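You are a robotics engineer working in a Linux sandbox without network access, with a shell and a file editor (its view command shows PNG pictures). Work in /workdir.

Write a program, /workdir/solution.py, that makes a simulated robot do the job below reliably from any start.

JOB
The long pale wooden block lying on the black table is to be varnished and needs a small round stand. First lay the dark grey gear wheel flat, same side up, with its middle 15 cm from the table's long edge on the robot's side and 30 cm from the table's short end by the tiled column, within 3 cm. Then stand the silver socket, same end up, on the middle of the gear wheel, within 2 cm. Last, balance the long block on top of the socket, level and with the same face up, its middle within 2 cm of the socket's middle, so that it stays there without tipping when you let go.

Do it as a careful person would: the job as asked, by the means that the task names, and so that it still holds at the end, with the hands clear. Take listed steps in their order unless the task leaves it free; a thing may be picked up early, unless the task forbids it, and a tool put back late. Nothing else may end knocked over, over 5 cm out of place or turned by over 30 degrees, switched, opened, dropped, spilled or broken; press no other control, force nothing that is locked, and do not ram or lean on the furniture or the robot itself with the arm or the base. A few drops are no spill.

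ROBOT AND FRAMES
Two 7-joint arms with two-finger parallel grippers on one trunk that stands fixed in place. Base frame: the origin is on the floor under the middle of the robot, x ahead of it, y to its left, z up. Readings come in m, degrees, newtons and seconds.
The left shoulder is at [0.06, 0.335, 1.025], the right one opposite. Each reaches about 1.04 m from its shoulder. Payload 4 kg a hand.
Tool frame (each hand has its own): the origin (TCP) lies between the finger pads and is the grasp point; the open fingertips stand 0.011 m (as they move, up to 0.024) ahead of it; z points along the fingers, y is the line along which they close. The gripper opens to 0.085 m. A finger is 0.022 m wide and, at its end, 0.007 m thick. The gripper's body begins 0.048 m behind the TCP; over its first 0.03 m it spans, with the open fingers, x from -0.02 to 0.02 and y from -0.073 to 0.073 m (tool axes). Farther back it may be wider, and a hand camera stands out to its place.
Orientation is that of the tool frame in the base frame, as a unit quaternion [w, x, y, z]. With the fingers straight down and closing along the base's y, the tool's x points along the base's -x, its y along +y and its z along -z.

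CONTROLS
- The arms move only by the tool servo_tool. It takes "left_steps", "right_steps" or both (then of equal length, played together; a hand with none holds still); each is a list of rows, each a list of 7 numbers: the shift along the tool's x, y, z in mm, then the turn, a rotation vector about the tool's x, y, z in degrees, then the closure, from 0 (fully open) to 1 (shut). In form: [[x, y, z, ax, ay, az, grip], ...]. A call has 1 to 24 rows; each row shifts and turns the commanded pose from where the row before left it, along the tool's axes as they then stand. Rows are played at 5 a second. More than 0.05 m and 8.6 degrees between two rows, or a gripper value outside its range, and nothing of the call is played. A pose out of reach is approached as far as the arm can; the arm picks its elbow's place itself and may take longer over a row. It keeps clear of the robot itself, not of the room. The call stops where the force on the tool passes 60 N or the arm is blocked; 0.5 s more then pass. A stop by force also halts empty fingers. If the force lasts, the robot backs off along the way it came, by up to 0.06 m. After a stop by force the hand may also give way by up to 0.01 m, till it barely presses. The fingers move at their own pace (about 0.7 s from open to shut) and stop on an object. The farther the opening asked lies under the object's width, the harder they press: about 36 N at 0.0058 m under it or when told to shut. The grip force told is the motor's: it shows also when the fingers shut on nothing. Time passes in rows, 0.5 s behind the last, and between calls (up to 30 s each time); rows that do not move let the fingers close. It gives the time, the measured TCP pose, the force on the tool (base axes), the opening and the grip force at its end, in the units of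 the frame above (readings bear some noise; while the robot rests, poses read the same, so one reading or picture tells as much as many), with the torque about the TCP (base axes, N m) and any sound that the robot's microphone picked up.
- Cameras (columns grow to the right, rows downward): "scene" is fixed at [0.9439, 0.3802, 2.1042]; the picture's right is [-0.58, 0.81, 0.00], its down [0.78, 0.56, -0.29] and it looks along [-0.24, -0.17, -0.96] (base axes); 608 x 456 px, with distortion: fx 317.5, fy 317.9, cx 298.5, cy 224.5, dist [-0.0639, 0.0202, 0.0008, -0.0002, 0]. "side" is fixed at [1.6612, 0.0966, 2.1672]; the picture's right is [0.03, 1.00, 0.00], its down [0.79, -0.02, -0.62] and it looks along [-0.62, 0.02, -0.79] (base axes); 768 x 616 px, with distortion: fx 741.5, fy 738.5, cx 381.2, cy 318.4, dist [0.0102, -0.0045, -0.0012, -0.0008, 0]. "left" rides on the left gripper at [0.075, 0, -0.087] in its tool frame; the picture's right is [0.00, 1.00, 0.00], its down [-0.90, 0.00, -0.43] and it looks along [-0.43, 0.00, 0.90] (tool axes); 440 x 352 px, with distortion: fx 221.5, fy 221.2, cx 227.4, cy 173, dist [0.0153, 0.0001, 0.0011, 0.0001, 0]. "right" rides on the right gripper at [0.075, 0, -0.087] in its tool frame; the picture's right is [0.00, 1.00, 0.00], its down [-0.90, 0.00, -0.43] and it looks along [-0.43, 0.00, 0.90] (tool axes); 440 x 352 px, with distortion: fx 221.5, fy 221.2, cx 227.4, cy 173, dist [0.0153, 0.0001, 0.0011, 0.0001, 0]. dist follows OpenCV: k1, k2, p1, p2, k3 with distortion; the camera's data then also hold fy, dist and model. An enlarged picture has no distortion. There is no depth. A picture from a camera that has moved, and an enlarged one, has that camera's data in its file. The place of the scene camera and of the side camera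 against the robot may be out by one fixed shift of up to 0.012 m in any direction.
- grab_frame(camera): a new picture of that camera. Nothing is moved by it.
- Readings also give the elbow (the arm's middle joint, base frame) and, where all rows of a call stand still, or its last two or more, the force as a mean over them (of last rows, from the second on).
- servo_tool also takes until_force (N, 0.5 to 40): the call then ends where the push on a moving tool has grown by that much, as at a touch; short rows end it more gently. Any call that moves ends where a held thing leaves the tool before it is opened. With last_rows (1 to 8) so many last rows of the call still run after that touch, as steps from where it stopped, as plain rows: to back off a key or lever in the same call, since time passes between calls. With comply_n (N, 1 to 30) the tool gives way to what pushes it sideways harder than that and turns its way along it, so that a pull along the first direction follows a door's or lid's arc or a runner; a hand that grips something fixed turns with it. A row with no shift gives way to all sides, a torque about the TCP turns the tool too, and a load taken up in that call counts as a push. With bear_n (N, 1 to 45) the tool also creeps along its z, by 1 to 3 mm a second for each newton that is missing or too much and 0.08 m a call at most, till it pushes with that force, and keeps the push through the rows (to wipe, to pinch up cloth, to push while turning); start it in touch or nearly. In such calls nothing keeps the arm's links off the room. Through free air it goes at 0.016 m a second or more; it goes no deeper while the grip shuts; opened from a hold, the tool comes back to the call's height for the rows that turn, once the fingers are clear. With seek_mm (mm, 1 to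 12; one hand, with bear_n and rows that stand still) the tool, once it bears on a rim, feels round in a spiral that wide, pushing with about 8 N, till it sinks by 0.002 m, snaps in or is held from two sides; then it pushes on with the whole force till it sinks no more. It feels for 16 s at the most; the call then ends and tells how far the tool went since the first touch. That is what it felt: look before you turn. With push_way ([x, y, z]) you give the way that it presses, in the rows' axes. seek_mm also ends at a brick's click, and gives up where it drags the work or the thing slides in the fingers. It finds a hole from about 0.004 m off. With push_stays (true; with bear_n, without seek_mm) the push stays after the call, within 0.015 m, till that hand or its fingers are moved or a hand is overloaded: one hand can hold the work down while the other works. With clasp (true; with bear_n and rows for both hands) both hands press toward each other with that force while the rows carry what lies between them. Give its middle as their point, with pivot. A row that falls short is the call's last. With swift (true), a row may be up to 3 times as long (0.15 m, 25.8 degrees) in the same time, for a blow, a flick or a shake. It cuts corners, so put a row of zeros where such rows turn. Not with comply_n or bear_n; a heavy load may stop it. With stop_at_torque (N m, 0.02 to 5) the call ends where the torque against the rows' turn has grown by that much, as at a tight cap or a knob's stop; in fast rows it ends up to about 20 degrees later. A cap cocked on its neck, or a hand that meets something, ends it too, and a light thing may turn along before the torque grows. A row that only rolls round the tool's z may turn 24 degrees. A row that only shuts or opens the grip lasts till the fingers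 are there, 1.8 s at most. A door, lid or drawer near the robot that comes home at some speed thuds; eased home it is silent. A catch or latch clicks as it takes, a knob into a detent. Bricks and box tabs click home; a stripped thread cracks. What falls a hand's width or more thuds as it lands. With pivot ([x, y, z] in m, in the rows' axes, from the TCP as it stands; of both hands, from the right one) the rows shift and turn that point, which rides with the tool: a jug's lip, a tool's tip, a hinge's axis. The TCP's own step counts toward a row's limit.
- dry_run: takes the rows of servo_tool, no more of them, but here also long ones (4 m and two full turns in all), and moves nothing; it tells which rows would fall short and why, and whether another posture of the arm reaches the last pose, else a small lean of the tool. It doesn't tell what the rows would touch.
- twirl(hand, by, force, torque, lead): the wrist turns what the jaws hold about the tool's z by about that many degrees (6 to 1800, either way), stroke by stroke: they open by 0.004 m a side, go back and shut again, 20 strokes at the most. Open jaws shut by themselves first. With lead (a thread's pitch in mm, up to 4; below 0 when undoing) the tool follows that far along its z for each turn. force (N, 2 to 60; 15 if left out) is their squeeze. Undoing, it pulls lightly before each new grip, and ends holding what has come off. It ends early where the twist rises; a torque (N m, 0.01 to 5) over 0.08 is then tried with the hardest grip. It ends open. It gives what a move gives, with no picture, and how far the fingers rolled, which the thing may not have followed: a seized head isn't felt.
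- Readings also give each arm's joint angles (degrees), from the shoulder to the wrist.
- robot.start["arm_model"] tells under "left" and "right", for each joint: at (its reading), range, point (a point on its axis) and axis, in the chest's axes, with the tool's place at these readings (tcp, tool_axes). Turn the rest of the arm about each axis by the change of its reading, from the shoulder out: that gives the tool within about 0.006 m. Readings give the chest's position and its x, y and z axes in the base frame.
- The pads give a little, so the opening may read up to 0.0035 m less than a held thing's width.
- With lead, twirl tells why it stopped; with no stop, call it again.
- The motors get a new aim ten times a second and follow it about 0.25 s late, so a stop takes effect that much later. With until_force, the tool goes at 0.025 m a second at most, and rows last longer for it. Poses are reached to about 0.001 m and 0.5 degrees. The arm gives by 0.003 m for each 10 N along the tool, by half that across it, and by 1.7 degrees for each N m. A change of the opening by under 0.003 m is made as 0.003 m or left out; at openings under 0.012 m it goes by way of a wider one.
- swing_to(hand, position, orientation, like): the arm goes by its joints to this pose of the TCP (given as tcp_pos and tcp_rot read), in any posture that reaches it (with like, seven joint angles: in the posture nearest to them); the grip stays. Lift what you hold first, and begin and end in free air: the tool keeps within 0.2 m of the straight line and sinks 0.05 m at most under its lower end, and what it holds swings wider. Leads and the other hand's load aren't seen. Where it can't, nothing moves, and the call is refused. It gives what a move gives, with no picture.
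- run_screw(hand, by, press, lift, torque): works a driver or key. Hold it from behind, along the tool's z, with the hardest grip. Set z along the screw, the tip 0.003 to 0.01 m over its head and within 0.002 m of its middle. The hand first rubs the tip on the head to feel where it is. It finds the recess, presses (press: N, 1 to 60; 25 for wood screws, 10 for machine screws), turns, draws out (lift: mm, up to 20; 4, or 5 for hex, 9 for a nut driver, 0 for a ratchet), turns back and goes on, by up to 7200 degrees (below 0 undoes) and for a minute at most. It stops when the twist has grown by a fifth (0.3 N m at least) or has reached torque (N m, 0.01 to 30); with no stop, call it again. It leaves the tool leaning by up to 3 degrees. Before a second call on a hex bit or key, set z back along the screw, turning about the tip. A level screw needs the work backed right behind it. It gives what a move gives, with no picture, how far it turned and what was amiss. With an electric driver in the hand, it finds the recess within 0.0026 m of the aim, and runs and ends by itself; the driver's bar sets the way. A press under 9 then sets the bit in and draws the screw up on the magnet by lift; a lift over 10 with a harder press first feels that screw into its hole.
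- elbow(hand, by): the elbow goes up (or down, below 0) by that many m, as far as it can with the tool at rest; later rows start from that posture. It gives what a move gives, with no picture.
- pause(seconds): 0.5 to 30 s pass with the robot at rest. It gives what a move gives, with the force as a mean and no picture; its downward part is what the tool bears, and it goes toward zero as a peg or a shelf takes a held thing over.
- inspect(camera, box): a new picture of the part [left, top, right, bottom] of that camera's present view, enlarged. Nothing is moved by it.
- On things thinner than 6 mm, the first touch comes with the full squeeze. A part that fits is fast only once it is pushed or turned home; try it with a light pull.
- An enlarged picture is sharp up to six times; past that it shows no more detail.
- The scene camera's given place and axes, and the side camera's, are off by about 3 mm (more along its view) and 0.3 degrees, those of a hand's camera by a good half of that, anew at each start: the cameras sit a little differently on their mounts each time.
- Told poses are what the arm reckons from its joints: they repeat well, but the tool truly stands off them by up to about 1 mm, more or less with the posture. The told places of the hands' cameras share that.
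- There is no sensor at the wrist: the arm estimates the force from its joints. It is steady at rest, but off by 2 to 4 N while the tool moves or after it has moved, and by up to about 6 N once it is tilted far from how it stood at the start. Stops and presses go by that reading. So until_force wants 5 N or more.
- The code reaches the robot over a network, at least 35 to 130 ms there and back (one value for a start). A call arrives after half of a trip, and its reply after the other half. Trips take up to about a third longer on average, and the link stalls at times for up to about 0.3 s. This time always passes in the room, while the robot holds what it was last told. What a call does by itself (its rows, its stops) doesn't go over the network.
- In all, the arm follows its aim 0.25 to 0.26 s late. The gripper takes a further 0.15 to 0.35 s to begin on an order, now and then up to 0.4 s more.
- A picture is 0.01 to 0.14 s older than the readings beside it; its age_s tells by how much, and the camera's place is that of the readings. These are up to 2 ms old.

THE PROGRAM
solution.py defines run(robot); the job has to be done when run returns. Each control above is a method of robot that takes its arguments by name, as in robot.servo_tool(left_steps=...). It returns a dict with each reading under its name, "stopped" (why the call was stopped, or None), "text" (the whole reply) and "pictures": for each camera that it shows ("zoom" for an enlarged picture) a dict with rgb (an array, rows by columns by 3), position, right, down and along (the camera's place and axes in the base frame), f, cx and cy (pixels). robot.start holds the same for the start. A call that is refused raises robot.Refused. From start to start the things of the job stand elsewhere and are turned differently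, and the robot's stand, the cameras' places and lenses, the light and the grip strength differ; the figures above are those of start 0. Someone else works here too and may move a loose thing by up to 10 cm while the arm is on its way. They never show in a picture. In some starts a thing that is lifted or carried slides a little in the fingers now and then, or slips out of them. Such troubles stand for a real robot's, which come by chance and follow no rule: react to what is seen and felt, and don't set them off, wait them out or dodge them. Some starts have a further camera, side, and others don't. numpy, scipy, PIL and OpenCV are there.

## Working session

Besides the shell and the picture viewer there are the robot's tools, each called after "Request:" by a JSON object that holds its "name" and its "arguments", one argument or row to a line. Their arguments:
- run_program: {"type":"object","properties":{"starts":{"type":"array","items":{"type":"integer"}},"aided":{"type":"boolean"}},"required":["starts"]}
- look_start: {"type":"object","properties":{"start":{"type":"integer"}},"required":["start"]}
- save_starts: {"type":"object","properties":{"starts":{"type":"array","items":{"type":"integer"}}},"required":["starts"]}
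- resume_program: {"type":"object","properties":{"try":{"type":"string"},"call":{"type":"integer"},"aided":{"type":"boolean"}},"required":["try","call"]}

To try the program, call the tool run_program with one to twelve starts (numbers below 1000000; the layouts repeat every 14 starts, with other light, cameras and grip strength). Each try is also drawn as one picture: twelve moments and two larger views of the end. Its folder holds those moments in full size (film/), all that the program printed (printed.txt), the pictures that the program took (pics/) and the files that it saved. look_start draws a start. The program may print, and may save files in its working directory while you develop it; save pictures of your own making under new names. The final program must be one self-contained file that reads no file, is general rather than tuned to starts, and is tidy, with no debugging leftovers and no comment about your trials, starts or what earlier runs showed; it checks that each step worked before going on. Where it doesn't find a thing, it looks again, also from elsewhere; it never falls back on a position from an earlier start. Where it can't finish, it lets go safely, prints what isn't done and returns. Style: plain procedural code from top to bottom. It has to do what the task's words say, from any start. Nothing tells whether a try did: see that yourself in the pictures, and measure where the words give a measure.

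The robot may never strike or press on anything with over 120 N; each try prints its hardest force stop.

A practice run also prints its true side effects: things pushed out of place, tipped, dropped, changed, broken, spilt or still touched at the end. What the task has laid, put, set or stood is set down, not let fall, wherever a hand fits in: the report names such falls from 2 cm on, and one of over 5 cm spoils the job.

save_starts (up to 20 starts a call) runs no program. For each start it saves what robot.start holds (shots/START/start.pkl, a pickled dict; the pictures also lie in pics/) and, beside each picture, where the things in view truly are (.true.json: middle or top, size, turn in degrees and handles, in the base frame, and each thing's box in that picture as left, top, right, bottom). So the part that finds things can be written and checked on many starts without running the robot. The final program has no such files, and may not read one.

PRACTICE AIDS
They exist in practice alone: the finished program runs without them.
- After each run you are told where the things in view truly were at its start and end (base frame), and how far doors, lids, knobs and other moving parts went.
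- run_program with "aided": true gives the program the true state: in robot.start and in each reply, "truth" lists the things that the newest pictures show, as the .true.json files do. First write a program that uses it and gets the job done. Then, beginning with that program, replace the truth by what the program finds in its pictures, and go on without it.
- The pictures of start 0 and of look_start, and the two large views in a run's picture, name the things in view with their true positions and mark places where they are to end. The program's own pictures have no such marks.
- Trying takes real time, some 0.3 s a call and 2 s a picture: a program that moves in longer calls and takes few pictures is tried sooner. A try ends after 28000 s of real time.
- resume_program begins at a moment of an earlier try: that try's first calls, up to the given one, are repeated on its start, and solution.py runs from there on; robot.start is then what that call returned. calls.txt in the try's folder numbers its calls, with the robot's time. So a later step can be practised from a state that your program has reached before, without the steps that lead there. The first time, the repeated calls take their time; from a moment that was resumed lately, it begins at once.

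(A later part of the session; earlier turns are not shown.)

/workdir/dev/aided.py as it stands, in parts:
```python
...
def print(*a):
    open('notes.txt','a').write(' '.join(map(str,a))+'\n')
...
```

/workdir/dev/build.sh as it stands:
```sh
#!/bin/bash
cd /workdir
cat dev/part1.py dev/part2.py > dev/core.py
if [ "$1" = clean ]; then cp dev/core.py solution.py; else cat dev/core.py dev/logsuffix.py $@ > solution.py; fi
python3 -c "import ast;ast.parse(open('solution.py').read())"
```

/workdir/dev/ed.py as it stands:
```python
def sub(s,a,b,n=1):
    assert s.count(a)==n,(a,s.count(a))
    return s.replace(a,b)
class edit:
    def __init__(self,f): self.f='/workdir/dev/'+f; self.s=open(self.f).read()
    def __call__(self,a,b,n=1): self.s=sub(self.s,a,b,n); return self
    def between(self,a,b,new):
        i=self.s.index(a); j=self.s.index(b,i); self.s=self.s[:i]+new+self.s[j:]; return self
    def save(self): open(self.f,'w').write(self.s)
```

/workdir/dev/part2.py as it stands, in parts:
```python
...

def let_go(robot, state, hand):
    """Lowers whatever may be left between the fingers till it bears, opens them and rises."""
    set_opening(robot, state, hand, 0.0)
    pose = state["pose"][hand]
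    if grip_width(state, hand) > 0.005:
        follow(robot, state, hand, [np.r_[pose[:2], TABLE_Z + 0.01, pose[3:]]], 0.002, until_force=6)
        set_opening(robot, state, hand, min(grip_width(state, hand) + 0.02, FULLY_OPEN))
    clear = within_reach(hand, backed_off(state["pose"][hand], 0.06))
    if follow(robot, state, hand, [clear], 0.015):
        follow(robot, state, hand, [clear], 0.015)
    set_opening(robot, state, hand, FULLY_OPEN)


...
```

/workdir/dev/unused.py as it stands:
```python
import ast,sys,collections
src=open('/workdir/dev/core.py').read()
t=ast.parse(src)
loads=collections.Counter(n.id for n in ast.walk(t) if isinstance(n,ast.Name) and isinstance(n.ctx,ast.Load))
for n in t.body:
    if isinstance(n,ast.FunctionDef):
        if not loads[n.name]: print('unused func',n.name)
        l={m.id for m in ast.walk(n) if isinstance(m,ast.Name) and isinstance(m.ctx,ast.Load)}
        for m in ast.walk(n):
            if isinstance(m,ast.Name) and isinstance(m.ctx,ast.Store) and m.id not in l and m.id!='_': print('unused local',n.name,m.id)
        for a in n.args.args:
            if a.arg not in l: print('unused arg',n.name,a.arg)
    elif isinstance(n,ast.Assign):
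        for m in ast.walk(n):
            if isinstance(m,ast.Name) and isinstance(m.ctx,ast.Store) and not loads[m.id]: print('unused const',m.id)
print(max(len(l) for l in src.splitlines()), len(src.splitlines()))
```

View /workdir/runs/025_start176/film.png

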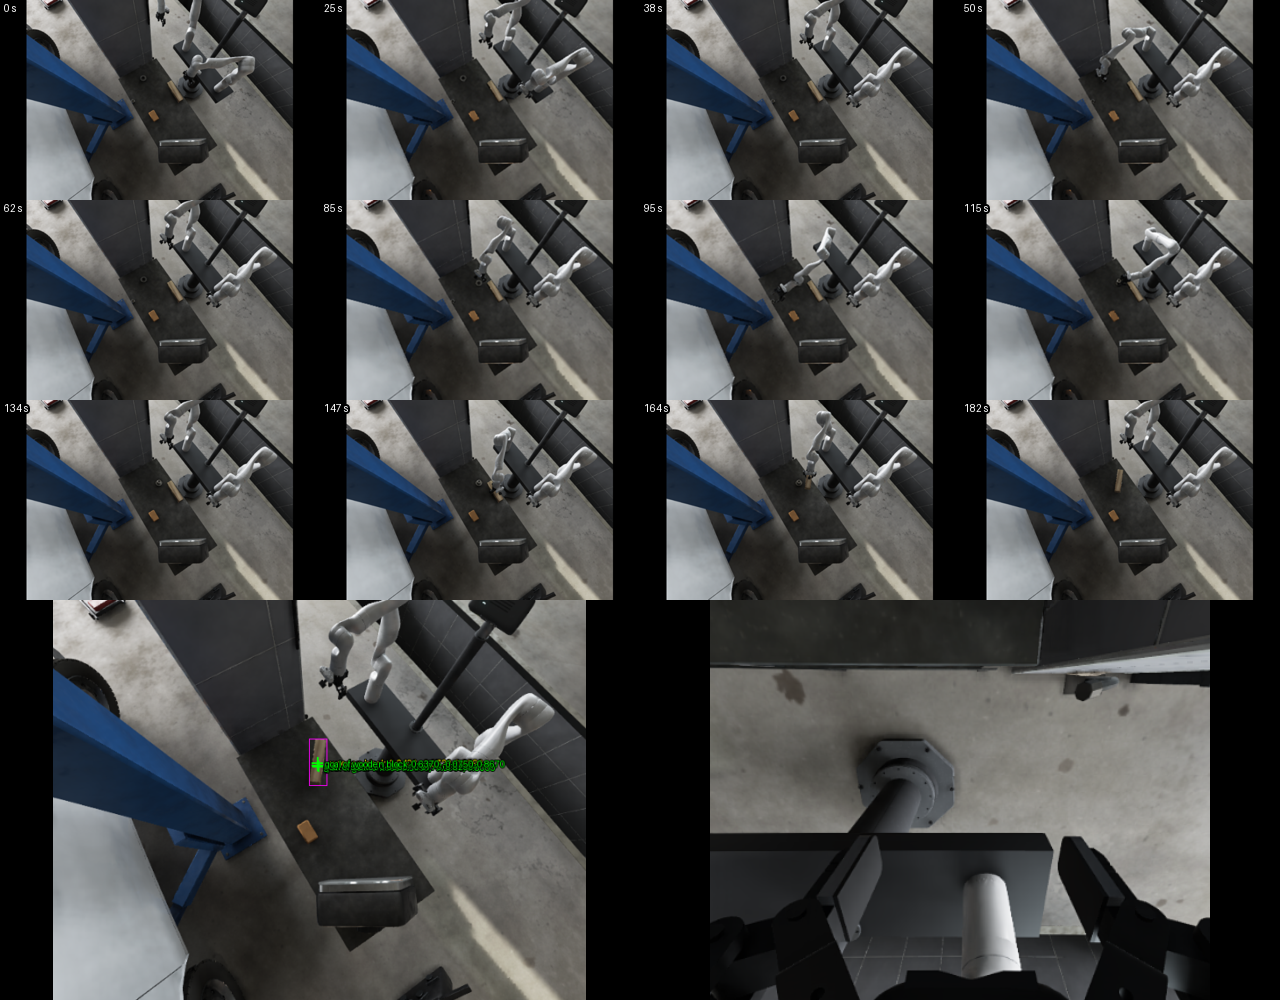

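Request:
{"name": "run_program", "arguments": {
  "starts": [1001,2002,3005,4008,5011,6014,7017,8020,9023,10026,11029,12032]
}}

```text
start 1001: the program ran to its end; ended at 142 s after 96 calls; force stops 0; side effects: none; picture: runs/026_start1001/film.png
truly, at the start (base frame, m): gear wheel middle [0.635, -0.345, 0.811], turned 55.0 degrees; far black table top top [0.748, 0.165, 0.8], turned 0.0 degrees; socket middle [0.785, -0.134, 0.819], turned 76.0 degrees; wooden block middle [0.662, 0.099, 0.825], turned 88.0 degrees
truly, at the end (base frame, m): gear wheel middle [0.637, -0.127, 0.811], turned 85.0 degrees; far black table top top [0.748, 0.165, 0.8], turned 0.0 degrees; socket middle [0.637, -0.127, 0.845], turned 76.0 degrees; wooden block middle [0.636, -0.126, 0.889], turned 140.0 degrees
Done: the gear wheel laid at its place
Done: the socket stood on the gear wheel
Done: the long block balanced on the socket

start 2002: the program ran to its end; ended at 177 s after 130 calls; force stops 0; side effects: none; picture: runs/026_start2002/film.png
truly, at the start (base frame, m): gear wheel middle [0.594, -0.307, 0.811], turned -53.0 degrees; far black table top top [0.798, 0.165, 0.8], turned 0.0 degrees; socket middle [0.789, 0.084, 0.819], turned 107.0 degrees; wooden block middle [0.582, 0.233, 0.825], turned 88.0 degrees
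truly, at the end (base frame, m): gear wheel middle [0.683, -0.126, 0.811], turned 5.0 degrees; far black table top top [0.798, 0.165, 0.8], turned 0.0 degrees; socket middle [0.685, -0.122, 0.845], turned 106.0 degrees; wooden block middle [0.684, -0.121, 0.889], turned 30.0 degrees
Done: the gear wheel laid at its place
Done: the socket stood on the gear wheel
Done: the long block balanced on the socket

start 3005: the program ran to its end; ended at 238 s after 156 calls; force stops 0; side effects: none; picture: runs/026_start3005/film.png
truly, at the start (base frame, m): gear wheel middle [0.911, -0.222, 0.811], turned 16.0 degrees; far black table top top [0.798, 0.215, 0.8], turned 0.0 degrees; socket middle [0.953, 0.031, 0.819], turned 157.0 degrees; wooden block middle [0.736, 0.237, 0.825], turned 88.0 degrees
truly, at the end (base frame, m): gear wheel middle [0.689, -0.075, 0.811], turned -23.0 degrees; far black table top top [0.798, 0.215, 0.8], turned 0.0 degrees; socket middle [0.689, -0.074, 0.845], turned -174.0 degrees; wooden block middle [0.692, -0.075, 0.889], turned 140.0 degrees
Done: the gear wheel laid at its place
Done: the socket stood on the gear wheel
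Done: the long block balanced on the socket

start 4008: the program ran to its end; ended at 184 s after 122 calls; force stops 0; side effects: none; picture: runs/026_start4008/film.png
truly, at the start (base frame, m): gear wheel middle [0.87, -0.444, 0.811], turned 177.0 degrees; far black table top top [0.797, 0.115, 0.8], turned 0.0 degrees; socket middle [0.982, -0.002, 0.819], turned 69.0 degrees; wooden block middle [0.588, -0.013, 0.825], turned 88.0 degrees
truly, at the end (base frame, m): gear wheel middle [0.688, -0.177, 0.811], turned 162.0 degrees; far black table top top [0.797, 0.115, 0.8], turned 0.0 degrees; socket middle [0.688, -0.177, 0.845], turned -12.0 degrees; wooden block middle [0.69, -0.177, 0.889], turned 40.0 degrees
Done: the gear wheel laid at its place
Done: the socket stood on the gear wheel
Done: the long block balanced on the socket

start 5011: the program ran to its end; ended at 131 s after 90 calls; force stops 0; side effects: none; picture: runs/026_start5011/film.png
truly, at the start (base frame, m): gear wheel middle [0.847, -0.181, 0.811], turned -73.0 degrees; far black table top top [0.798, 0.115, 0.8], turned 0.0 degrees; socket middle [0.801, -0.025, 0.819], turned -32.0 degrees; wooden block middle [0.636, 0.067, 0.825], turned 88.0 degrees
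truly, at the end (base frame, m): gear wheel middle [0.686, -0.176, 0.811], turned -93.0 degrees; far black table top top [0.798, 0.115, 0.8], turned 0.0 degrees; socket middle [0.687, -0.175, 0.845], turned -42.0 degrees; wooden block middle [0.687, -0.174, 0.889], turned 30.0 degrees
Done: the gear wheel laid at its place
Done: the socket stood on the gear wheel
Done: the long block balanced on the socket

start 6014: the program ran to its end; ended at 170 s after 103 calls; force stops 0; side effects: none; picture: runs/026_start6014/film.png
truly, at the start (base frame, m): gear wheel middle [0.757, -0.223, 0.811], turned -87.0 degrees; far black table top top [0.747, 0.215, 0.8], turned 0.0 degrees; socket middle [0.99, -0.042, 0.819], turned -28.0 degrees; wooden block middle [0.542, 0.104, 0.825], turned 88.0 degrees
truly, at the end (base frame, m): gear wheel middle [0.636, -0.073, 0.811], turned -67.0 degrees; far black table top top [0.747, 0.215, 0.8], turned 0.0 degrees; socket middle [0.637, -0.074, 0.845], turned -69.0 degrees; wooden block middle [0.637, -0.073, 0.889], turned 50.0 degrees
Done: the gear wheel laid at its place
Done: the socket stood on the gear wheel
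Done: the long block balanced on the socket

start 7017: the program ran to its end; ended at 151 s after 94 calls; force stops 0; side effects: none; picture: runs/026_start7017/film.png
truly, at the start (base frame, m): gear wheel middle [0.834, -0.059, 0.811], turned -41.0 degrees; far black table top top [0.797, 0.165, 0.8], turned 0.0 degrees; socket middle [0.801, 0.059, 0.819], turned 146.0 degrees; wooden block middle [0.661, 0.167, 0.825], turned 88.0 degrees
truly, at the end (base frame, m): gear wheel middle [0.688, -0.127, 0.811], turned -81.0 degrees; far black table top top [0.797, 0.165, 0.8], turned 0.0 degrees; socket middle [0.688, -0.126, 0.845], turned 135.0 degrees; wooden block middle [0.692, -0.127, 0.889], turned 140.0 degrees
Done: the gear wheel laid at its place
Done: the socket stood on the gear wheel
Done: the long block balanced on the socket

start 8020: the program ran to its end; ended at 160 s after 103 calls; force stops 0; side effects: none; picture: runs/026_start8020/film.png
truly, at the start (base frame, m): gear wheel middle [0.886, -0.125, 0.811], turned -76.0 degrees; far black table top top [0.697, 0.365, 0.8], turned 0.0 degrees; socket middle [0.862, -0.01, 0.819], turned -156.0 degrees; wooden block middle [0.701, 0.207, 0.825], turned 88.0 degrees
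truly, at the end (base frame, m): gear wheel middle [0.588, 0.075, 0.811], turned -56.0 degrees; far black table top top [0.697, 0.365, 0.8], turned 0.0 degrees; socket middle [0.589, 0.074, 0.845], turned 154.0 degrees; wooden block middle [0.589, 0.074, 0.889], turned 130.0 degrees
Done: the gear wheel laid at its place
Done: the socket stood on the gear wheel
Done: the long block balanced on the socket

start 9023: the program ran to its end; ended at 144 s after 104 calls; force stops 0; side effects: none; picture: runs/026_start9023/film.png
truly, at the start (base frame, m): gear wheel middle [0.635, -0.345, 0.811], turned 55.0 degrees; far black table top top [0.748, 0.165, 0.8], turned 0.0 degrees; socket middle [0.785, -0.134, 0.819], turned 76.0 degrees; wooden block middle [0.662, 0.099, 0.825], turned 88.0 degrees
truly, at the end (base frame, m): gear wheel middle [0.637, -0.126, 0.811], turned 75.0 degrees; far black table top top [0.748, 0.165, 0.8], turned 0.0 degrees; socket middle [0.638, -0.125, 0.845], turned 100.0 degrees; wooden block middle [0.64, -0.124, 0.889], turned 140.0 degrees
Done: the gear wheel laid at its place
Done: the socket stood on the gear wheel
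Done: the long block balanced on the socket

start 10026: the program ran to its end; ended at 154 s after 104 calls; force stops 0; side effects: none; picture: runs/026_start10026/film.png
truly, at the start (base frame, m): gear wheel middle [0.902, -0.229, 0.811], turned -15.0 degrees; far black table top top [0.798, 0.165, 0.8], turned 0.0 degrees; socket middle [0.803, 0.097, 0.819], turned 46.0 degrees; wooden block middle [0.625, 0.215, 0.825], turned 88.0 degrees
truly, at the end (base frame, m): gear wheel middle [0.689, -0.128, 0.811], turned -26.0 degrees; far black table top top [0.798, 0.165, 0.8], turned 0.0 degrees; socket middle [0.689, -0.128, 0.845], turned 36.0 degrees; wooden block middle [0.69, -0.129, 0.889], turned 41.0 degrees
Done: the gear wheel laid at its place
Done: the socket stood on the gear wheel
Done: the long block balanced on the socket

start 11029: the program ran to its end; ended at 164 s after 112 calls; force stops 0; side effects: none; picture: runs/026_start11029/film.png
truly, at the start (base frame, m): gear wheel middle [0.545, -0.17, 0.811], turned -155.0 degrees; far black table top top [0.748, 0.165, 0.8], turned 0.0 degrees; socket middle [0.755, -0.093, 0.819], turned 120.0 degrees; wooden block middle [0.763, 0.121, 0.825], turned 88.0 degrees
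truly, at the end (base frame, m): gear wheel middle [0.636, -0.128, 0.811], turned -149.0 degrees; far black table top top [0.748, 0.165, 0.8], turned 0.0 degrees; socket middle [0.637, -0.129, 0.845], turned 105.0 degrees; wooden block middle [0.637, -0.129, 0.889], turned 129.0 degrees
Done: the gear wheel laid at its place
Done: the socket stood on the gear wheel
Done: the long block balanced on the socket

start 12032: the program ran to its end; ended at 174 s after 116 calls; force stops 0; side effects: none; picture: runs/026_start12032/film.png
truly, at the start (base frame, m): gear wheel middle [0.751, 0.001, 0.811], turned 22.0 degrees; far black table top top [0.747, 0.215, 0.8], turned 0.0 degrees; socket middle [0.962, -0.112, 0.819], turned 34.0 degrees; wooden block middle [0.646, 0.212, 0.825], turned 88.0 degrees
truly, at the end (base frame, m): gear wheel middle [0.637, -0.075, 0.811], turned 32.0 degrees; far black table top top [0.747, 0.215, 0.8], turned 0.0 degrees; socket middle [0.642, -0.075, 0.845], turned -6.0 degrees; wooden block middle [0.642, -0.075, 0.889], turned 130.0 degrees
Done: the gear wheel laid at its place
Done: the socket stood on the gear wheel
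Done: the long block balanced on the socket
```

```bash
cd /workdir && python3 dev/chk.py 026 | cut -c1-330; grep -c "" solution.py; diff dev/part1.py dev/part1_v6.py | wc -l; diff dev/part2.py dev/part2_v6.py | wc -l; head -c 1500 runs/026_start3005/calls.txt; grep -n -i "left the tool" runs/026_start3005/calls.txt | cut -c1-250 | head
```

```text
026_start1001 right gear |right socket |left block 
026_start2002 right gear |40.7 SLIP|44.7 set_down!|45.5 SLIP|right gear |63.0 SLIP|67.2 set_down!|right gear |left socket |right block 
026_start3005 right gear |48.3 SLIP|53.4 set_down!|75.9 close_in!|right gear |left socket |127.7 SLIP|131.0 line_up!|left socket |left block 
026_start4008 right gear |48.2 SLIP|53.5 set_down!|right gear |right socket |right block 
026_start5011 right gear |left socket |right block 
026_start6014 right gear |right socket |right block 
026_start7017 right gear |left socket |left block 
026_start8020 right gear |left socket |left block 
026_start9023 right gear |69.3 close_in!|right socket |left block 
026_start10026 44.4 close_in!|right gear |left socket |right block 
026_start11029 right gear |46.9 SLIP|51.7 set_down!|52.5 SLIP|right gear |right socket |left block 
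026_start12032 left gear |41.5 SLIP|45.9 set_down!|right gear |right socket |left block 
1445
0
28
1 6.4 s servo_tool
2 9.8 s servo_tool
3 15.2 s servo_tool
4 17.7 s servo_tool
5 19.0 s servo_tool
6 21.2 s swing_to
7 23.1 s servo_tool
8 23.2 s grab_frame
9 23.3 s grab_frame
10 25.6 s servo_tool
11 25.7 s grab_frame
12 26.5 s servo_tool
13 28.1 s servo_tool
14 30.4 s servo_tool
15 32.5 s swing_to
16 34.9 s servo_tool
17 34.9 s grab_frame
18 35.1 s inspect
19 35.3 s inspect
20 35.5 s inspect
21 35.7 s inspect
22 35.9 s inspect
23 36.7 s inspect
24 41.7 s servo_tool
25 41.8 s grab_frame
26 41.9 s inspect
27 43.5 s servo_tool
28 43.5 s grab_frame
29 46.5 s servo_tool
30 46.6 s grab_frame
31 48.3 s servo_tool
32 53.4 s servo_tool
33 54.2 s servo_tool
34 55.7 s servo_tool
35 57.5 s servo_tool
36 58.6 s servo_tool
37 61.2 s servo_tool
38 62.8 s servo_tool
39 64.7 s swing_to
40 67.0 s servo_tool
41 67.1 s grab_frame
42 67.2 s inspect
43 67.3 s inspect
44 67.5 s inspect
45 72.3 s servo_tool
46 72.4 s grab_frame
47 72.5 s inspect
48 74.1 s servo_tool
49 74.3 s grab_frame
50 75.9 s servo_tool
51 76.0 s grab_frame
52 76.1 s inspect
53 78.5 s servo_tool
54 78.6 s grab_frame
55 78.7 s inspect
56 80.3 s servo_tool
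57 80.4 s grab_frame
58 83.0 s servo_tool
59 83.1 s grab_frame
60 84.8 s servo_tool
61 90.1 s servo_tool
62 94.1 s servo_tool
63 95.3 s servo_tool
64 97.9 s servo_tool
65 98.0 s grab_frame
66 98.1 s inspect
67 99.3 s servo_tool
68 101.8 s servo_tool
69 103.4 s servo_tool
70 105.8 s swing_to
71 108.1 s servo_tool
72 108.2 s grab_frame
73 108.3 s inspect
74 108.4 s grab_frame
75 
```

```bash
cd /workdir && for r in 026_start2002 025_start167 026_start4008 026_start12032; do echo == $r; grep -B7 -A3 "left the tool" runs/$r/notes.txt | grep -E "follow|set_opening|stopped" | cut -c1-330 | head -12; done
```

```text
== 026_start2002
  40.7     - set_opening(right, 0.0000) = None w=0.0792 gf=31.8 [0.0s]
  40.7       (call 27 stopped: stopped in row 13 (right hand): the held thing left the tool; the commanded pose is now the measured one | )
  44.7     - follow(right, route13 [0.595 -0.3072 0.8383 -0.1091 5.4]..[0.6838 -0.1267 0.8383 10. 5.] zmax 0.838 zmin 0.838, 0.0210, 0.0025) = stopped in row 13 (right hand): the held thing left the tool at [0.6291 -0.2429 0.8507 3.5 5.7] w=0.0000 gf=21.9 F=[-2.2, 4.5, 10.2] J=[-2, 44, -20, 81, 19, 52, -19] psi=15 lb=50 [0.0s]
  45.5     - set_opening(right, 0.0000) = None w=0.0000 gf=22.5 [0.0s]
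  45.5       (call 29 stopped: stopped in row 3 (right hand): the held thing left the tool; the commanded pose is now the measured one | )
  46.4     - follow(right, [[0.6231 -0.2435 0.9104 3.6 5.7]], 0.0150) = stopped in row 3 (right hand): the held thing left the tool at [0.6235 -0.2473 0.8779 3.4 5.5] w=0.0000 gf=26.1 F=[1.5, -1.0, -0.5] J=[-3, 42, -20, 80, 18, 55, -18] psi=14 lb=54 [0.0s]
  47.6     - follow(right, [[0.6231 -0.2435 0.9104 3.6 5.7]], 0.0150) = None at [0.6226 -0.2433 0.9108 3.3 5.7] w=0.0000 gf=25.8 F=[-0.5, 1.4, -1.8] J=[-3, 40, -21, 78, 16, 59, -17] psi=15 lb=58 [0.0s]
  49.3     - set_opening(right, 0.0850) = None w=0.0853 gf=0.2 [0.0s]
  63.0     - set_opening(right, 0.0000) = None w=0.0792 gf=31.9 [0.0s]
  63.0       (call 46 stopped: stopped in row 13 (right hand): the held thing left the tool; the commanded pose is now the measured one | )
  67.2     - follow(right, route9 [0.6065 -0.248 0.8383 9.9 5.1]..[0.6838 -0.1267 0.8383 20. 5.] zmax 0.838 zmin 0.838, 0.0210, 0.0025) = stopped in row 13 (right hand): the held thing left the tool at [0.6556 -0.182 0.8473 15.4 5.7] w=0.0137 gf=3.4 F=[0.4, -2.9, 11.7] J=[4, 49, -21, 72, 20, 57, -12] psi=17 lb=55 [0.0s]
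  68.0     - set_opening(right, 0.0000) = None w=0.0000 gf=23.8 [0.0s]
== 025_start167
  50.9     - set_opening(right, 0.0000) = None w=0.0796 gf=34.3 [0.0s]
  50.9       (call 28 stopped: stopped in row 13 (right hand): the held thing left the tool; the commanded pose is now the measured one | )
  54.9     - follow(right, route11 [0.847 -0.1813 0.8408 9.9 25.]..[0.6869 -0.1772 0.8408 -10. 25.] zmax 0.841 zmin 0.841, 0.0210, 0.0025) = stopped in row 13 (right hand): the held thing left the tool at [0.776 -0.181 0.8412 1.2183 25.] w=0.0052 gf=2.3 F=[-1.3, 0.7, 0.0] J=[13, 52, -2, 68, 12, 36, -21] psi=3 lb=35 [0.0s]
  55.7     - set_opening(right, 0.0000) = None w=0.0000 gf=25.9 [0.0s]
  76.7     - set_opening(right, 0.0000) = None w=0.0796 gf=34.9 [0.0s]
  76.7       (call 46 stopped: stopped in row 15 (right hand): the held thing left the tool; the commanded pose is now the measured one | )
  81.1     - follow(right, route9 [0.8275 -0.1771 0.8408 9.8 25.3]..[0.6869 -0.1772 0.8408 -10. 25.] zmax 0.841 zmin 0.841, 0.0210, 0.0025) = stopped in row 15 (right hand): the held thing left the tool at [0.7041 -0.1777 0.8406 -7.3 24.9] w=0.0008 gf=1.5 F=[-0.5, -0.3, 0.4] J=[24, 45, 10, 84, 7, 28, -31] psi=-6 lb=28 [0.0s]
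  81.9     - set_opening(right, 0.0000) = None w=0.0000 gf=20.8 [0.0s]
== 026_start4008
  48.2     - set_opening(right, 0.0000) = None w=0.0796 gf=43.2 [0.0s]
  48.2       (call 32 stopped: stopped in row 19 (right hand): the held thing left the tool; the commanded pose is now the measured one | )
  53.5     - follow(right, route19 [0.8708 -0.4477 0.8411 -10. 29.9]..[0.6883 -0.1783 0.8411 -20. 30.] zmax 0.841 zmin 0.841, 0.0210, 0.0025) = stopped in row 19 (right hand): the held thing left the tool at [0.7938 -0.2712 0.8408 -16. 30.1] w=0.0000 gf=13.3 F=[-1.4, -1.4, -0.8] J=[17, 52, 14, 72, 4, 29, -30] psi=-10 lb=29 [0.0s
  54.3     - set_opening(right, 0.0000) = None w=0.0000 gf=34.0 [0.0s]
== 026_start12032
  41.5     - set_opening(left, 0.0000) = None w=0.0790 gf=31.1 [0.0s]
  41.5       (call 26 stopped: stopped in row 14 (left hand): the held thing left the tool; the commanded pose is now the measured one | )
  45.9     - follow(left, route9 [0.7542 0.0009 0.8403 -30.1 19.7]..[0.6372 -0.0737 0.8403 -30. 20.] zmax 0.840 zmin 0.840, 0.0210, 0.0025) = stopped in row 14 (left hand): the held thing left the tool at [0.6785 -0.0476 0.8495 -29.6 20.6] w=0.0000 gf=24.6 F=[-1.0, -0.7, 1.2] J=[26, 54, -13, 63, 17, 44, -13] psi=-12 lb=43 [0.0s]
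  46.7     - set_opening(left, 0.0000) = None w=0.0000 gf=25.4 [0.0s]
```

```bash
cd /workdir/dev && python3 - <<'EOF'
from ed import *
e=edit('part2.py')
e('''    else:
        let_go(robot, state, hand)
        state["lost"].append(name)
''','''    else:
        print("The", name, "slipped or found no footing; it is looked for again.")
        let_go(robot, state, hand)
        state["lost"].append(name)
''')
e.save()
EOF
cp part1.py part1_v7.py; cp part2.py part2_v7.py; cd /workdir && dev/build.sh clean && python3 dev/unused.py && tail -22 solution.py && grep -n -i -E "open\(|pickle|truth|notes|debug|trial|import " solution.py; md5sum solution.py
```

```text
unused local slide total
unused local slide total
unused local slide total
unused func run
132 1355
        if plan is not None:
            deliver(robot, state, plan)


def run(robot):
    state = dict(reading=robot.start, pose={}, opening={hand: FULLY_OPEN for hand in SHOULDER}, working=None,
                 camera_shift={camera: np.zeros(3) for camera in ("scene", "side") if camera in robot.start["pictures"]},
                 mounting={hand: dict(score=0.7, shift=np.zeros(3)) for hand in SHOULDER}, aligned=False,
                 table=None, things={}, mistaken=[], failed=[], lost=[])
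    try:
        get_ready(robot, state)
        if find_table(robot, state):
            build_stack(robot, state)
        else:
            print("The table's corner cannot be found.")
    except robot.Refused as refusal:
        print("The robot refused a call:", refusal)
        if state["working"] is not None and state["opening"][state["working"]] == 0:
            let_go(robot, state, state["working"])
    park(robot, state)
    for name, words in STEPS.items():
        print("Done:" if is_done(state, name) else "Not done:", words)
7:from itertools import product
9:import cv2
10:import numpy as np
11:from scipy.ndimage import map_coordinates
12:from scipy.spatial.transform import Rotation
160:    trials = []
164:        trials.append((rows.max(), yaw, peak(across, rows)))
165:    contrast, yaw, x = max(trials)
1038:    """Looks for a thing about a point with the working hand's camera, and notes it if it is there."""
1218:    """Notes how far the held thing has slid in the fingers; tells whether it is still held well."""
33a4ce013b74e1eff31349f3a54ed093  solution.py
```

```bash
cd /workdir && sed -i 's/\btrials\b/candidates/g' dev/part1.py && cp dev/part1.py dev/part1_v7.py && dev/build.sh clean && grep -n "candidates" solution.py && md5sum solution.py
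```

```text
160:    candidates = []
164:        candidates.append((rows.max(), yaw, peak(across, rows)))
165:    contrast, yaw, x = max(candidates)
2377bb5e4368cb8ec18a4665efd7e75a  solution.py
```

Request:
{"name": "run_program", "arguments": {
  "starts": [280,281,282,283,284,285,286,287,288,289,290,291]
}}

```text
start 280: the program ran to its end; ended at 163 s after 112 calls; force stops 0; side effects: none; picture: runs/027_start280/film.png
truly, at the start (base frame, m): gear wheel middle [0.594, -0.307, 0.811], turned -53.0 degrees; far black table top top [0.798, 0.165, 0.8], turned 0.0 degrees; socket middle [0.789, 0.084, 0.819], turned 107.0 degrees; wooden block middle [0.582, 0.233, 0.825], turned 88.0 degrees
truly, at the end (base frame, m): gear wheel middle [0.692, -0.125, 0.811], turned -26.0 degrees; far black table top top [0.798, 0.165, 0.8], turned 0.0 degrees; socket middle [0.694, -0.123, 0.845], turned 106.0 degrees; wooden block middle [0.694, -0.122, 0.889], turned 30.0 degrees
The gear slipped or found no footing; it is looked for again.
Done: the gear wheel laid at its place
Done: the socket stood on the gear wheel
Done: the long block balanced on the socket

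start 281: the program ran to its end; ended at 151 s after 101 calls; force stops 0; side effects: none; picture: runs/027_start281/film.png
truly, at the start (base frame, m): gear wheel middle [0.925, -0.289, 0.811], turned -4.0 degrees; far black table top top [0.747, 0.165, 0.8], turned 0.0 degrees; socket middle [0.618, -0.221, 0.819], turned -142.0 degrees; wooden block middle [0.624, 0.19, 0.825], turned 88.0 degrees; sanding block middle [0.88, 0.16, 0.817], turned 90.0 degrees
truly, at the end (base frame, m): gear wheel middle [0.638, -0.128, 0.811], turned -33.0 degrees; far black table top top [0.747, 0.165, 0.8], turned 0.0 degrees; socket middle [0.639, -0.129, 0.845], turned -163.0 degrees; wooden block middle [0.638, -0.128, 0.889], turned 30.0 degrees
Done: the gear wheel laid at its place
Done: the socket stood on the gear wheel
Done: the long block balanced on the socket

start 282: the program ran to its end; ended at 151 s after 99 calls; force stops 0; side effects: none; picture: runs/027_start282/film.png
truly, at the start (base frame, m): gear wheel middle [0.902, -0.229, 0.811], turned -15.0 degrees; far black table top top [0.797, 0.165, 0.8], turned 0.0 degrees; socket middle [0.803, 0.097, 0.819], turned 46.0 degrees; wooden block middle [0.625, 0.215, 0.825], turned 88.0 degrees
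truly, at the end (base frame, m): gear wheel middle [0.685, -0.127, 0.811], turned -45.0 degrees; far black table top top [0.797, 0.165, 0.8], turned 0.0 degrees; socket middle [0.683, -0.128, 0.845], turned 45.0 degrees; wooden block middle [0.683, -0.126, 0.889], turned 40.0 degrees
Done: the gear wheel laid at its place
Done: the socket stood on the gear wheel
Done: the long block balanced on the socket

start 283: the program ran to its end; ended at 144 s after 94 calls; force stops 0; side effects: none; picture: runs/027_start283/film.png
truly, at the start (base frame, m): gear wheel middle [0.834, -0.059, 0.811], turned -41.0 degrees; far black table top top [0.797, 0.165, 0.8], turned 0.0 degrees; socket middle [0.801, 0.059, 0.819], turned 146.0 degrees; wooden block middle [0.661, 0.167, 0.825], turned 88.0 degrees
truly, at the end (base frame, m): gear wheel middle [0.689, -0.126, 0.811], turned -81.0 degrees; far black table top top [0.797, 0.165, 0.8], turned 0.0 degrees; socket middle [0.688, -0.129, 0.845], turned 135.0 degrees; wooden block middle [0.688, -0.13, 0.889], turned 140.0 degrees
Done: the gear wheel laid at its place
Done: the socket stood on the gear wheel
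Done: the long block balanced on the socket

start 284: the program ran to its end; ended at 159 s after 101 calls; force stops 0; side effects: none; picture: runs/027_start284/film.png
truly, at the start (base frame, m): gear wheel middle [0.87, -0.444, 0.811], turned 177.0 degrees; far black table top top [0.797, 0.115, 0.8], turned 0.0 degrees; socket middle [0.982, -0.002, 0.819], turned 69.0 degrees; wooden block middle [0.588, -0.013, 0.825], turned 88.0 degrees
truly, at the end (base frame, m): gear wheel middle [0.687, -0.176, 0.811], turned 167.0 degrees; far black table top top [0.797, 0.115, 0.8], turned 0.0 degrees; socket middle [0.688, -0.177, 0.845], turned 19.0 degrees; wooden block middle [0.687, -0.178, 0.889], turned 40.0 degrees
Done: the gear wheel laid at its place
Done: the socket stood on the gear wheel
Done: the long block balanced on the socket

start 285: the program ran to its end; ended at 150 s after 105 calls; force stops 0; side effects: none; picture: runs/027_start285/film.png
truly, at the start (base frame, m): gear wheel middle [0.7, -0.01, 0.811], turned -93.0 degrees; far black table top top [0.797, 0.215, 0.8], turned 0.0 degrees; socket middle [0.87, -0.036, 0.819], turned -140.0 degrees; wooden block middle [0.563, 0.202, 0.825], turned 88.0 degrees
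truly, at the end (base frame, m): gear wheel middle [0.688, -0.075, 0.811], turned -93.0 degrees; far black table top top [0.797, 0.215, 0.8], turned 0.0 degrees; socket middle [0.688, -0.076, 0.845], turned -170.0 degrees; wooden block middle [0.687, -0.076, 0.889], turned 40.0 degrees
Done: the gear wheel laid at its place
Done: the socket stood on the gear wheel
Done: the long block balanced on the socket

start 286: the program ran to its end; ended at 152 s after 97 calls; force stops 0; side effects: none; picture: runs/027_start286/film.png
truly, at the start (base frame, m): gear wheel middle [0.751, 0.001, 0.811], turned 22.0 degrees; far black table top top [0.747, 0.215, 0.8], turned 0.0 degrees; socket middle [0.962, -0.112, 0.819], turned 34.0 degrees; wooden block middle [0.646, 0.212, 0.825], turned 88.0 degrees
truly, at the end (base frame, m): gear wheel middle [0.636, -0.078, 0.811], turned 23.0 degrees; far black table top top [0.747, 0.215, 0.8], turned 0.0 degrees; socket middle [0.636, -0.077, 0.845], turned -5.0 degrees; wooden block middle [0.638, -0.075, 0.889], turned 140.0 degrees
Done: the gear wheel laid at its place
Done: the socket stood on the gear wheel
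Done: the long block balanced on the socket

start 287: the program ran to its end; ended at 147 s after 95 calls; force stops 0; side effects: none; picture: runs/027_start287/film.png
truly, at the start (base frame, m): gear wheel middle [0.635, -0.345, 0.811], turned 55.0 degrees; far black table top top [0.747, 0.165, 0.8], turned 0.0 degrees; socket middle [0.785, -0.134, 0.819], turned 76.0 degrees; wooden block middle [0.662, 0.099, 0.825], turned 88.0 degrees
truly, at the end (base frame, m): gear wheel middle [0.638, -0.125, 0.811], turned 96.0 degrees; far black table top top [0.747, 0.165, 0.8], turned 0.0 degrees; socket middle [0.638, -0.125, 0.845], turned 76.0 degrees; wooden block middle [0.636, -0.123, 0.889], turned 140.0 degrees
Done: the gear wheel laid at its place
Done: the socket stood on the gear wheel
Done: the long block balanced on the socket

start 288: the program ran to its end; ended at 171 s after 103 calls; force stops 0; side effects: none; picture: runs/027_start288/film.png
truly, at the start (base frame, m): gear wheel middle [0.757, -0.223, 0.811], turned -87.0 degrees; far black table top top [0.747, 0.215, 0.8], turned 0.0 degrees; socket middle [0.99, -0.042, 0.819], turned -28.0 degrees; wooden block middle [0.542, 0.104, 0.825], turned 88.0 degrees
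truly, at the end (base frame, m): gear wheel middle [0.639, -0.076, 0.811], turned -67.0 degrees; far black table top top [0.747, 0.215, 0.8], turned 0.0 degrees; socket middle [0.641, -0.076, 0.845], turned -68.0 degrees; wooden block middle [0.64, -0.076, 0.889], turned 49.0 degrees
Done: the gear wheel laid at its place
Done: the socket stood on the gear wheel
Done: the long block balanced on the socket

start 289: the program ran to its end; ended at 152 s after 100 calls; force stops 0; side effects: none; picture: runs/027_start289/film.png
truly, at the start (base frame, m): gear wheel middle [0.911, -0.222, 0.811], turned 16.0 degrees; far black table top top [0.797, 0.215, 0.8], turned 0.0 degrees; socket middle [0.953, 0.031, 0.819], turned 157.0 degrees; wooden block middle [0.736, 0.237, 0.825], turned 88.0 degrees
truly, at the end (base frame, m): gear wheel middle [0.689, -0.076, 0.811], turned -5.0 degrees; far black table top top [0.797, 0.215, 0.8], turned 0.0 degrees; socket middle [0.688, -0.079, 0.845], turned -174.0 degrees; wooden block middle [0.686, -0.078, 0.889], turned 138.0 degrees
Done: the gear wheel laid at its place
Done: the socket stood on the gear wheel
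Done: the long block balanced on the socket

start 290: the program ran to its end; ended at 204 s after 139 calls; force stops 0; side effects: none; picture: runs/027_start290/film.png
truly, at the start (base frame, m): gear wheel middle [0.94, -0.314, 0.811], turned 33.0 degrees; far black table top top [0.747, 0.165, 0.8], turned 0.0 degrees; socket middle [0.629, -0.232, 0.819], turned -139.0 degrees; wooden block middle [0.528, 0.034, 0.825], turned 88.0 degrees
truly, at the end (base frame, m): gear wheel middle [0.638, -0.125, 0.811], turned -22.0 degrees; far black table top top [0.747, 0.165, 0.8], turned 0.0 degrees; socket middle [0.637, -0.125, 0.845], turned -159.0 degrees; wooden block middle [0.639, -0.12, 0.889], turned 50.0 degrees
The gear slipped or found no footing; it is looked for again.
The gear slipped or found no footing; it is looked for again.
Done: the gear wheel laid at its place
Done: the socket stood on the gear wheel
Done: the long block balanced on the socket

start 291: the program ran to its end; ended at 140 s after 93 calls; force stops 0; side effects: none; picture: runs/027_start291/film.png
truly, at the start (base frame, m): gear wheel middle [0.545, -0.17, 0.811], turned -155.0 degrees; far black table top top [0.748, 0.165, 0.8], turned 0.0 degrees; socket middle [0.755, -0.093, 0.819], turned 120.0 degrees; wooden block middle [0.763, 0.121, 0.825], turned 88.0 degrees
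truly, at the end (base frame, m): gear wheel middle [0.637, -0.125, 0.811], turned -155.0 degrees; far black table top top [0.748, 0.165, 0.8], turned 0.0 degrees; socket middle [0.636, -0.124, 0.845], turned 121.0 degrees; wooden block middle [0.638, -0.122, 0.889], turned 129.0 degrees
Done: the gear wheel laid at its place
Done: the socket stood on the gear wheel
Done: the long block balanced on the socket
```

Request:
{"name": "run_program", "arguments": {
  "starts": [292,293,294,295,296,297,298,299,300,301,302,303]
}}

```text
start 292: the program ran to its end; ended at 169 s after 110 calls; force stops 0; side effects: none; picture: runs/028_start292/film.png
truly, at the start (base frame, m): gear wheel middle [0.886, -0.125, 0.811], turned -76.0 degrees; far black table top top [0.698, 0.365, 0.8], turned 0.0 degrees; socket middle [0.862, -0.01, 0.819], turned -156.0 degrees; wooden block middle [0.701, 0.207, 0.825], turned 88.0 degrees; sanding block middle [0.83, 0.36, 0.817], turned 90.0 degrees
truly, at the end (base frame, m): gear wheel middle [0.586, 0.072, 0.811], turned -56.0 degrees; far black table top top [0.698, 0.365, 0.8], turned 0.0 degrees; socket middle [0.586, 0.072, 0.845], turned 155.0 degrees; wooden block middle [0.583, 0.074, 0.889], turned 120.0 degrees
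Done: the gear wheel laid at its place
Done: the socket stood on the gear wheel
Done: the long block balanced on the socket

start 293: the program ran to its end; ended at 132 s after 91 calls; force stops 0; side effects: none; picture: runs/028_start293/film.png
truly, at the start (base frame, m): gear wheel middle [0.847, -0.181, 0.811], turned -73.0 degrees; far black table top top [0.797, 0.115, 0.8], turned 0.0 degrees; socket middle [0.801, -0.025, 0.819], turned -32.0 degrees; wooden block middle [0.636, 0.067, 0.825], turned 88.0 degrees
truly, at the end (base frame, m): gear wheel middle [0.683, -0.175, 0.811], turned -93.0 degrees; far black table top top [0.797, 0.115, 0.8], turned 0.0 degrees; socket middle [0.684, -0.176, 0.845], turned -43.0 degrees; wooden block middle [0.684, -0.175, 0.889], turned 30.0 degrees
Done: the gear wheel laid at its place
Done: the socket stood on the gear wheel
Done: the long block balanced on the socket

start 294: the program ran to its end; ended at 138 s after 92 calls; force stops 0; side effects: none; picture: runs/028_start294/film.png
truly, at the start (base frame, m): gear wheel middle [0.594, -0.307, 0.811], turned -53.0 degrees; far black table top top [0.797, 0.165, 0.8], turned 0.0 degrees; socket middle [0.789, 0.084, 0.819], turned 107.0 degrees; wooden block middle [0.582, 0.233, 0.825], turned 88.0 degrees
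truly, at the end (base frame, m): gear wheel middle [0.686, -0.127, 0.811], turned -43.0 degrees; far black table top top [0.797, 0.165, 0.8], turned 0.0 degrees; socket middle [0.685, -0.125, 0.845], turned 97.0 degrees; wooden block middle [0.683, -0.125, 0.889], turned 30.0 degrees
Done: the gear wheel laid at its place
Done: the socket stood on the gear wheel
Done: the long block balanced on the socket

start 295: the program ran to its end; ended at 167 s after 104 calls; force stops 0; side effects: none; picture: runs/028_start295/film.png
truly, at the start (base frame, m): gear wheel middle [0.925, -0.289, 0.811], turned -4.0 degrees; far black table top top [0.747, 0.165, 0.8], turned 0.0 degrees; socket middle [0.618, -0.221, 0.819], turned -142.0 degrees; wooden block middle [0.624, 0.19, 0.825], turned 88.0 degrees; sanding block middle [0.88, 0.16, 0.817], turned 90.0 degrees
truly, at the end (base frame, m): gear wheel middle [0.637, -0.128, 0.811], turned -33.0 degrees; far black table top top [0.747, 0.165, 0.8], turned 0.0 degrees; socket middle [0.638, -0.128, 0.845], turned -161.0 degrees; wooden block middle [0.639, -0.13, 0.889], turned 140.0 degrees
Done: the gear wheel laid at its place
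Done: the socket stood on the gear wheel
Done: the long block balanced on the socket

start 296: the program ran to its end; ended at 151 s after 100 calls; force stops 0; side effects: none; picture: runs/028_start296/film.png
truly, at the start (base frame, m): gear wheel middle [0.902, -0.229, 0.811], turned -15.0 degrees; far black table top top [0.797, 0.165, 0.8], turned 0.0 degrees; socket middle [0.803, 0.097, 0.819], turned 46.0 degrees; wooden block middle [0.625, 0.215, 0.825], turned 88.0 degrees
truly, at the end (base frame, m): gear wheel middle [0.688, -0.126, 0.811], turned -45.0 degrees; far black table top top [0.797, 0.165, 0.8], turned 0.0 degrees; socket middle [0.689, -0.126, 0.845], turned 38.0 degrees; wooden block middle [0.694, -0.12, 0.889], turned 40.0 degrees
Done: the gear wheel laid at its place
Done: the socket stood on the gear wheel
Done: the long block balanced on the socket

start 297: the program ran to its end; ended at 164 s after 113 calls; force stops 0; side effects: none; picture: runs/028_start297/film.png
truly, at the start (base frame, m): gear wheel middle [0.834, -0.059, 0.811], turned -41.0 degrees; far black table top top [0.798, 0.165, 0.8], turned 0.0 degrees; socket middle [0.801, 0.059, 0.819], turned 146.0 degrees; wooden block middle [0.661, 0.167, 0.825], turned 88.0 degrees
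truly, at the end (base frame, m): gear wheel middle [0.686, -0.123, 0.811], turned -80.0 degrees; far black table top top [0.798, 0.165, 0.8], turned 0.0 degrees; socket middle [0.688, -0.123, 0.845], turned 138.0 degrees; wooden block middle [0.69, -0.122, 0.889], turned 140.0 degrees
Done: the gear wheel laid at its place
Done: the socket stood on the gear wheel
Done: the long block balanced on the socket

start 298: the program ran to its end; ended at 175 s after 119 calls; force stops 0; side effects: none; picture: runs/028_start298/film.png
truly, at the start (base frame, m): gear wheel middle [0.87, -0.444, 0.811], turned 177.0 degrees; far black table top top [0.798, 0.115, 0.8], turned 0.0 degrees; socket middle [0.982, -0.002, 0.819], turned 69.0 degrees; wooden block middle [0.588, -0.013, 0.825], turned 88.0 degrees
truly, at the end (base frame, m): gear wheel middle [0.69, -0.178, 0.811], turned 154.0 degrees; far black table top top [0.798, 0.115, 0.8], turned 0.0 degrees; socket middle [0.689, -0.178, 0.845], turned 22.0 degrees; wooden block middle [0.688, -0.177, 0.889], turned 40.0 degrees
The gear slipped or found no footing; it is looked for again.
Done: the gear wheel laid at its place
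Done: the socket stood on the gear wheel
Done: the long block balanced on the socket

start 299: the program ran to its end; ended at 574 s after 375 calls; force stops 0; side effects: none; picture: runs/028_start299/film.png
truly, at the start (base frame, m): gear wheel middle [0.7, -0.01, 0.811], turned -93.0 degrees; far black table top top [0.797, 0.215, 0.8], turned 0.0 degrees; socket middle [0.87, -0.036, 0.819], turned -140.0 degrees; wooden block middle [0.563, 0.202, 0.825], turned 88.0 degrees
truly, at the end (base frame, m): gear wheel middle [0.688, -0.077, 0.811], turned -82.0 degrees; far black table top top [0.797, 0.215, 0.8], turned 0.0 degrees; socket middle [0.688, -0.077, 0.845], turned 76.0 degrees; wooden block middle [0.692, -0.074, 0.889], turned 40.0 degrees
The socket slipped or found no footing; it is looked for again.
The socket slipped or found no footing; it is looked for again.
The socket slipped or found no footing; it is looked for again.
The socket slipped or found no footing; it is looked for again.
Done: the gear wheel laid at its place
Done: the socket stood on the gear wheel
Done: the long block balanced on the socket

start 300: the program ran to its end; ended at 166 s after 102 calls; force stops 0; side effects: none; picture: runs/028_start300/film.png
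truly, at the start (base frame, m): gear wheel middle [0.751, 0.001, 0.811], turned 22.0 degrees; far black table top top [0.748, 0.215, 0.8], turned 0.0 degrees; socket middle [0.962, -0.112, 0.819], turned 34.0 degrees; wooden block middle [0.646, 0.212, 0.825], turned 88.0 degrees
truly, at the end (base frame, m): gear wheel middle [0.635, -0.077, 0.811], turned 22.0 degrees; far black table top top [0.748, 0.215, 0.8], turned 0.0 degrees; socket middle [0.641, -0.08, 0.845], turned -28.0 degrees; wooden block middle [0.641, -0.08, 0.889], turned 130.0 degrees
Done: the gear wheel laid at its place
Done: the socket stood on the gear wheel
Done: the long block balanced on the socket

start 301: the program ran to its end; ended at 153 s after 104 calls; force stops 0; side effects: none; picture: runs/028_start301/film.png
truly, at the start (base frame, m): gear wheel middle [0.635, -0.345, 0.811], turned 55.0 degrees; far black table top top [0.747, 0.165, 0.8], turned 0.0 degrees; socket middle [0.785, -0.134, 0.819], turned 76.0 degrees; wooden block middle [0.662, 0.099, 0.825], turned 88.0 degrees
truly, at the end (base frame, m): gear wheel middle [0.635, -0.128, 0.811], turned 85.0 degrees; far black table top top [0.747, 0.165, 0.8], turned 0.0 degrees; socket middle [0.634, -0.129, 0.845], turned 76.0 degrees; wooden block middle [0.632, -0.129, 0.889], turned 140.0 degrees
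Done: the gear wheel laid at its place
Done: the socket stood on the gear wheel
Done: the long block balanced on the socket

start 302: the program ran to its end; ended at 155 s after 100 calls; force stops 0; side effects: none; picture: runs/028_start302/film.png
truly, at the start (base frame, m): gear wheel middle [0.757, -0.223, 0.811], turned -87.0 degrees; far black table top top [0.748, 0.215, 0.8], turned 0.0 degrees; socket middle [0.99, -0.042, 0.819], turned -28.0 degrees; wooden block middle [0.542, 0.104, 0.825], turned 88.0 degrees
truly, at the end (base frame, m): gear wheel middle [0.636, -0.076, 0.811], turned -67.0 degrees; far black table top top [0.748, 0.215, 0.8], turned 0.0 degrees; socket middle [0.636, -0.076, 0.845], turned -79.0 degrees; wooden block middle [0.636, -0.075, 0.889], turned 50.0 degrees
Done: the gear wheel laid at its place
Done: the socket stood on the gear wheel
Done: the long block balanced on the socket

start 303: the program ran to its end; ended at 201 s after 139 calls; force stops 0; side effects: none; picture: runs/028_start303/film.png
truly, at the start (base frame, m): gear wheel middle [0.911, -0.222, 0.811], turned 16.0 degrees; far black table top top [0.798, 0.215, 0.8], turned 0.0 degrees; socket middle [0.953, 0.031, 0.819], turned 157.0 degrees; wooden block middle [0.736, 0.237, 0.825], turned 88.0 degrees
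truly, at the end (base frame, m): gear wheel middle [0.686, -0.078, 0.811], turned -3.0 degrees; far black table top top [0.798, 0.215, 0.8], turned 0.0 degrees; socket middle [0.687, -0.08, 0.845], turned -173.0 degrees; wooden block middle [0.687, -0.078, 0.889], turned 140.0 degrees
The gear slipped or found no footing; it is looked for again.
The gear slipped or found no footing; it is looked for again.
Done: the gear wheel laid at its place
Done: the socket stood on the gear wheel
Done: the long block balanced on the socket
```

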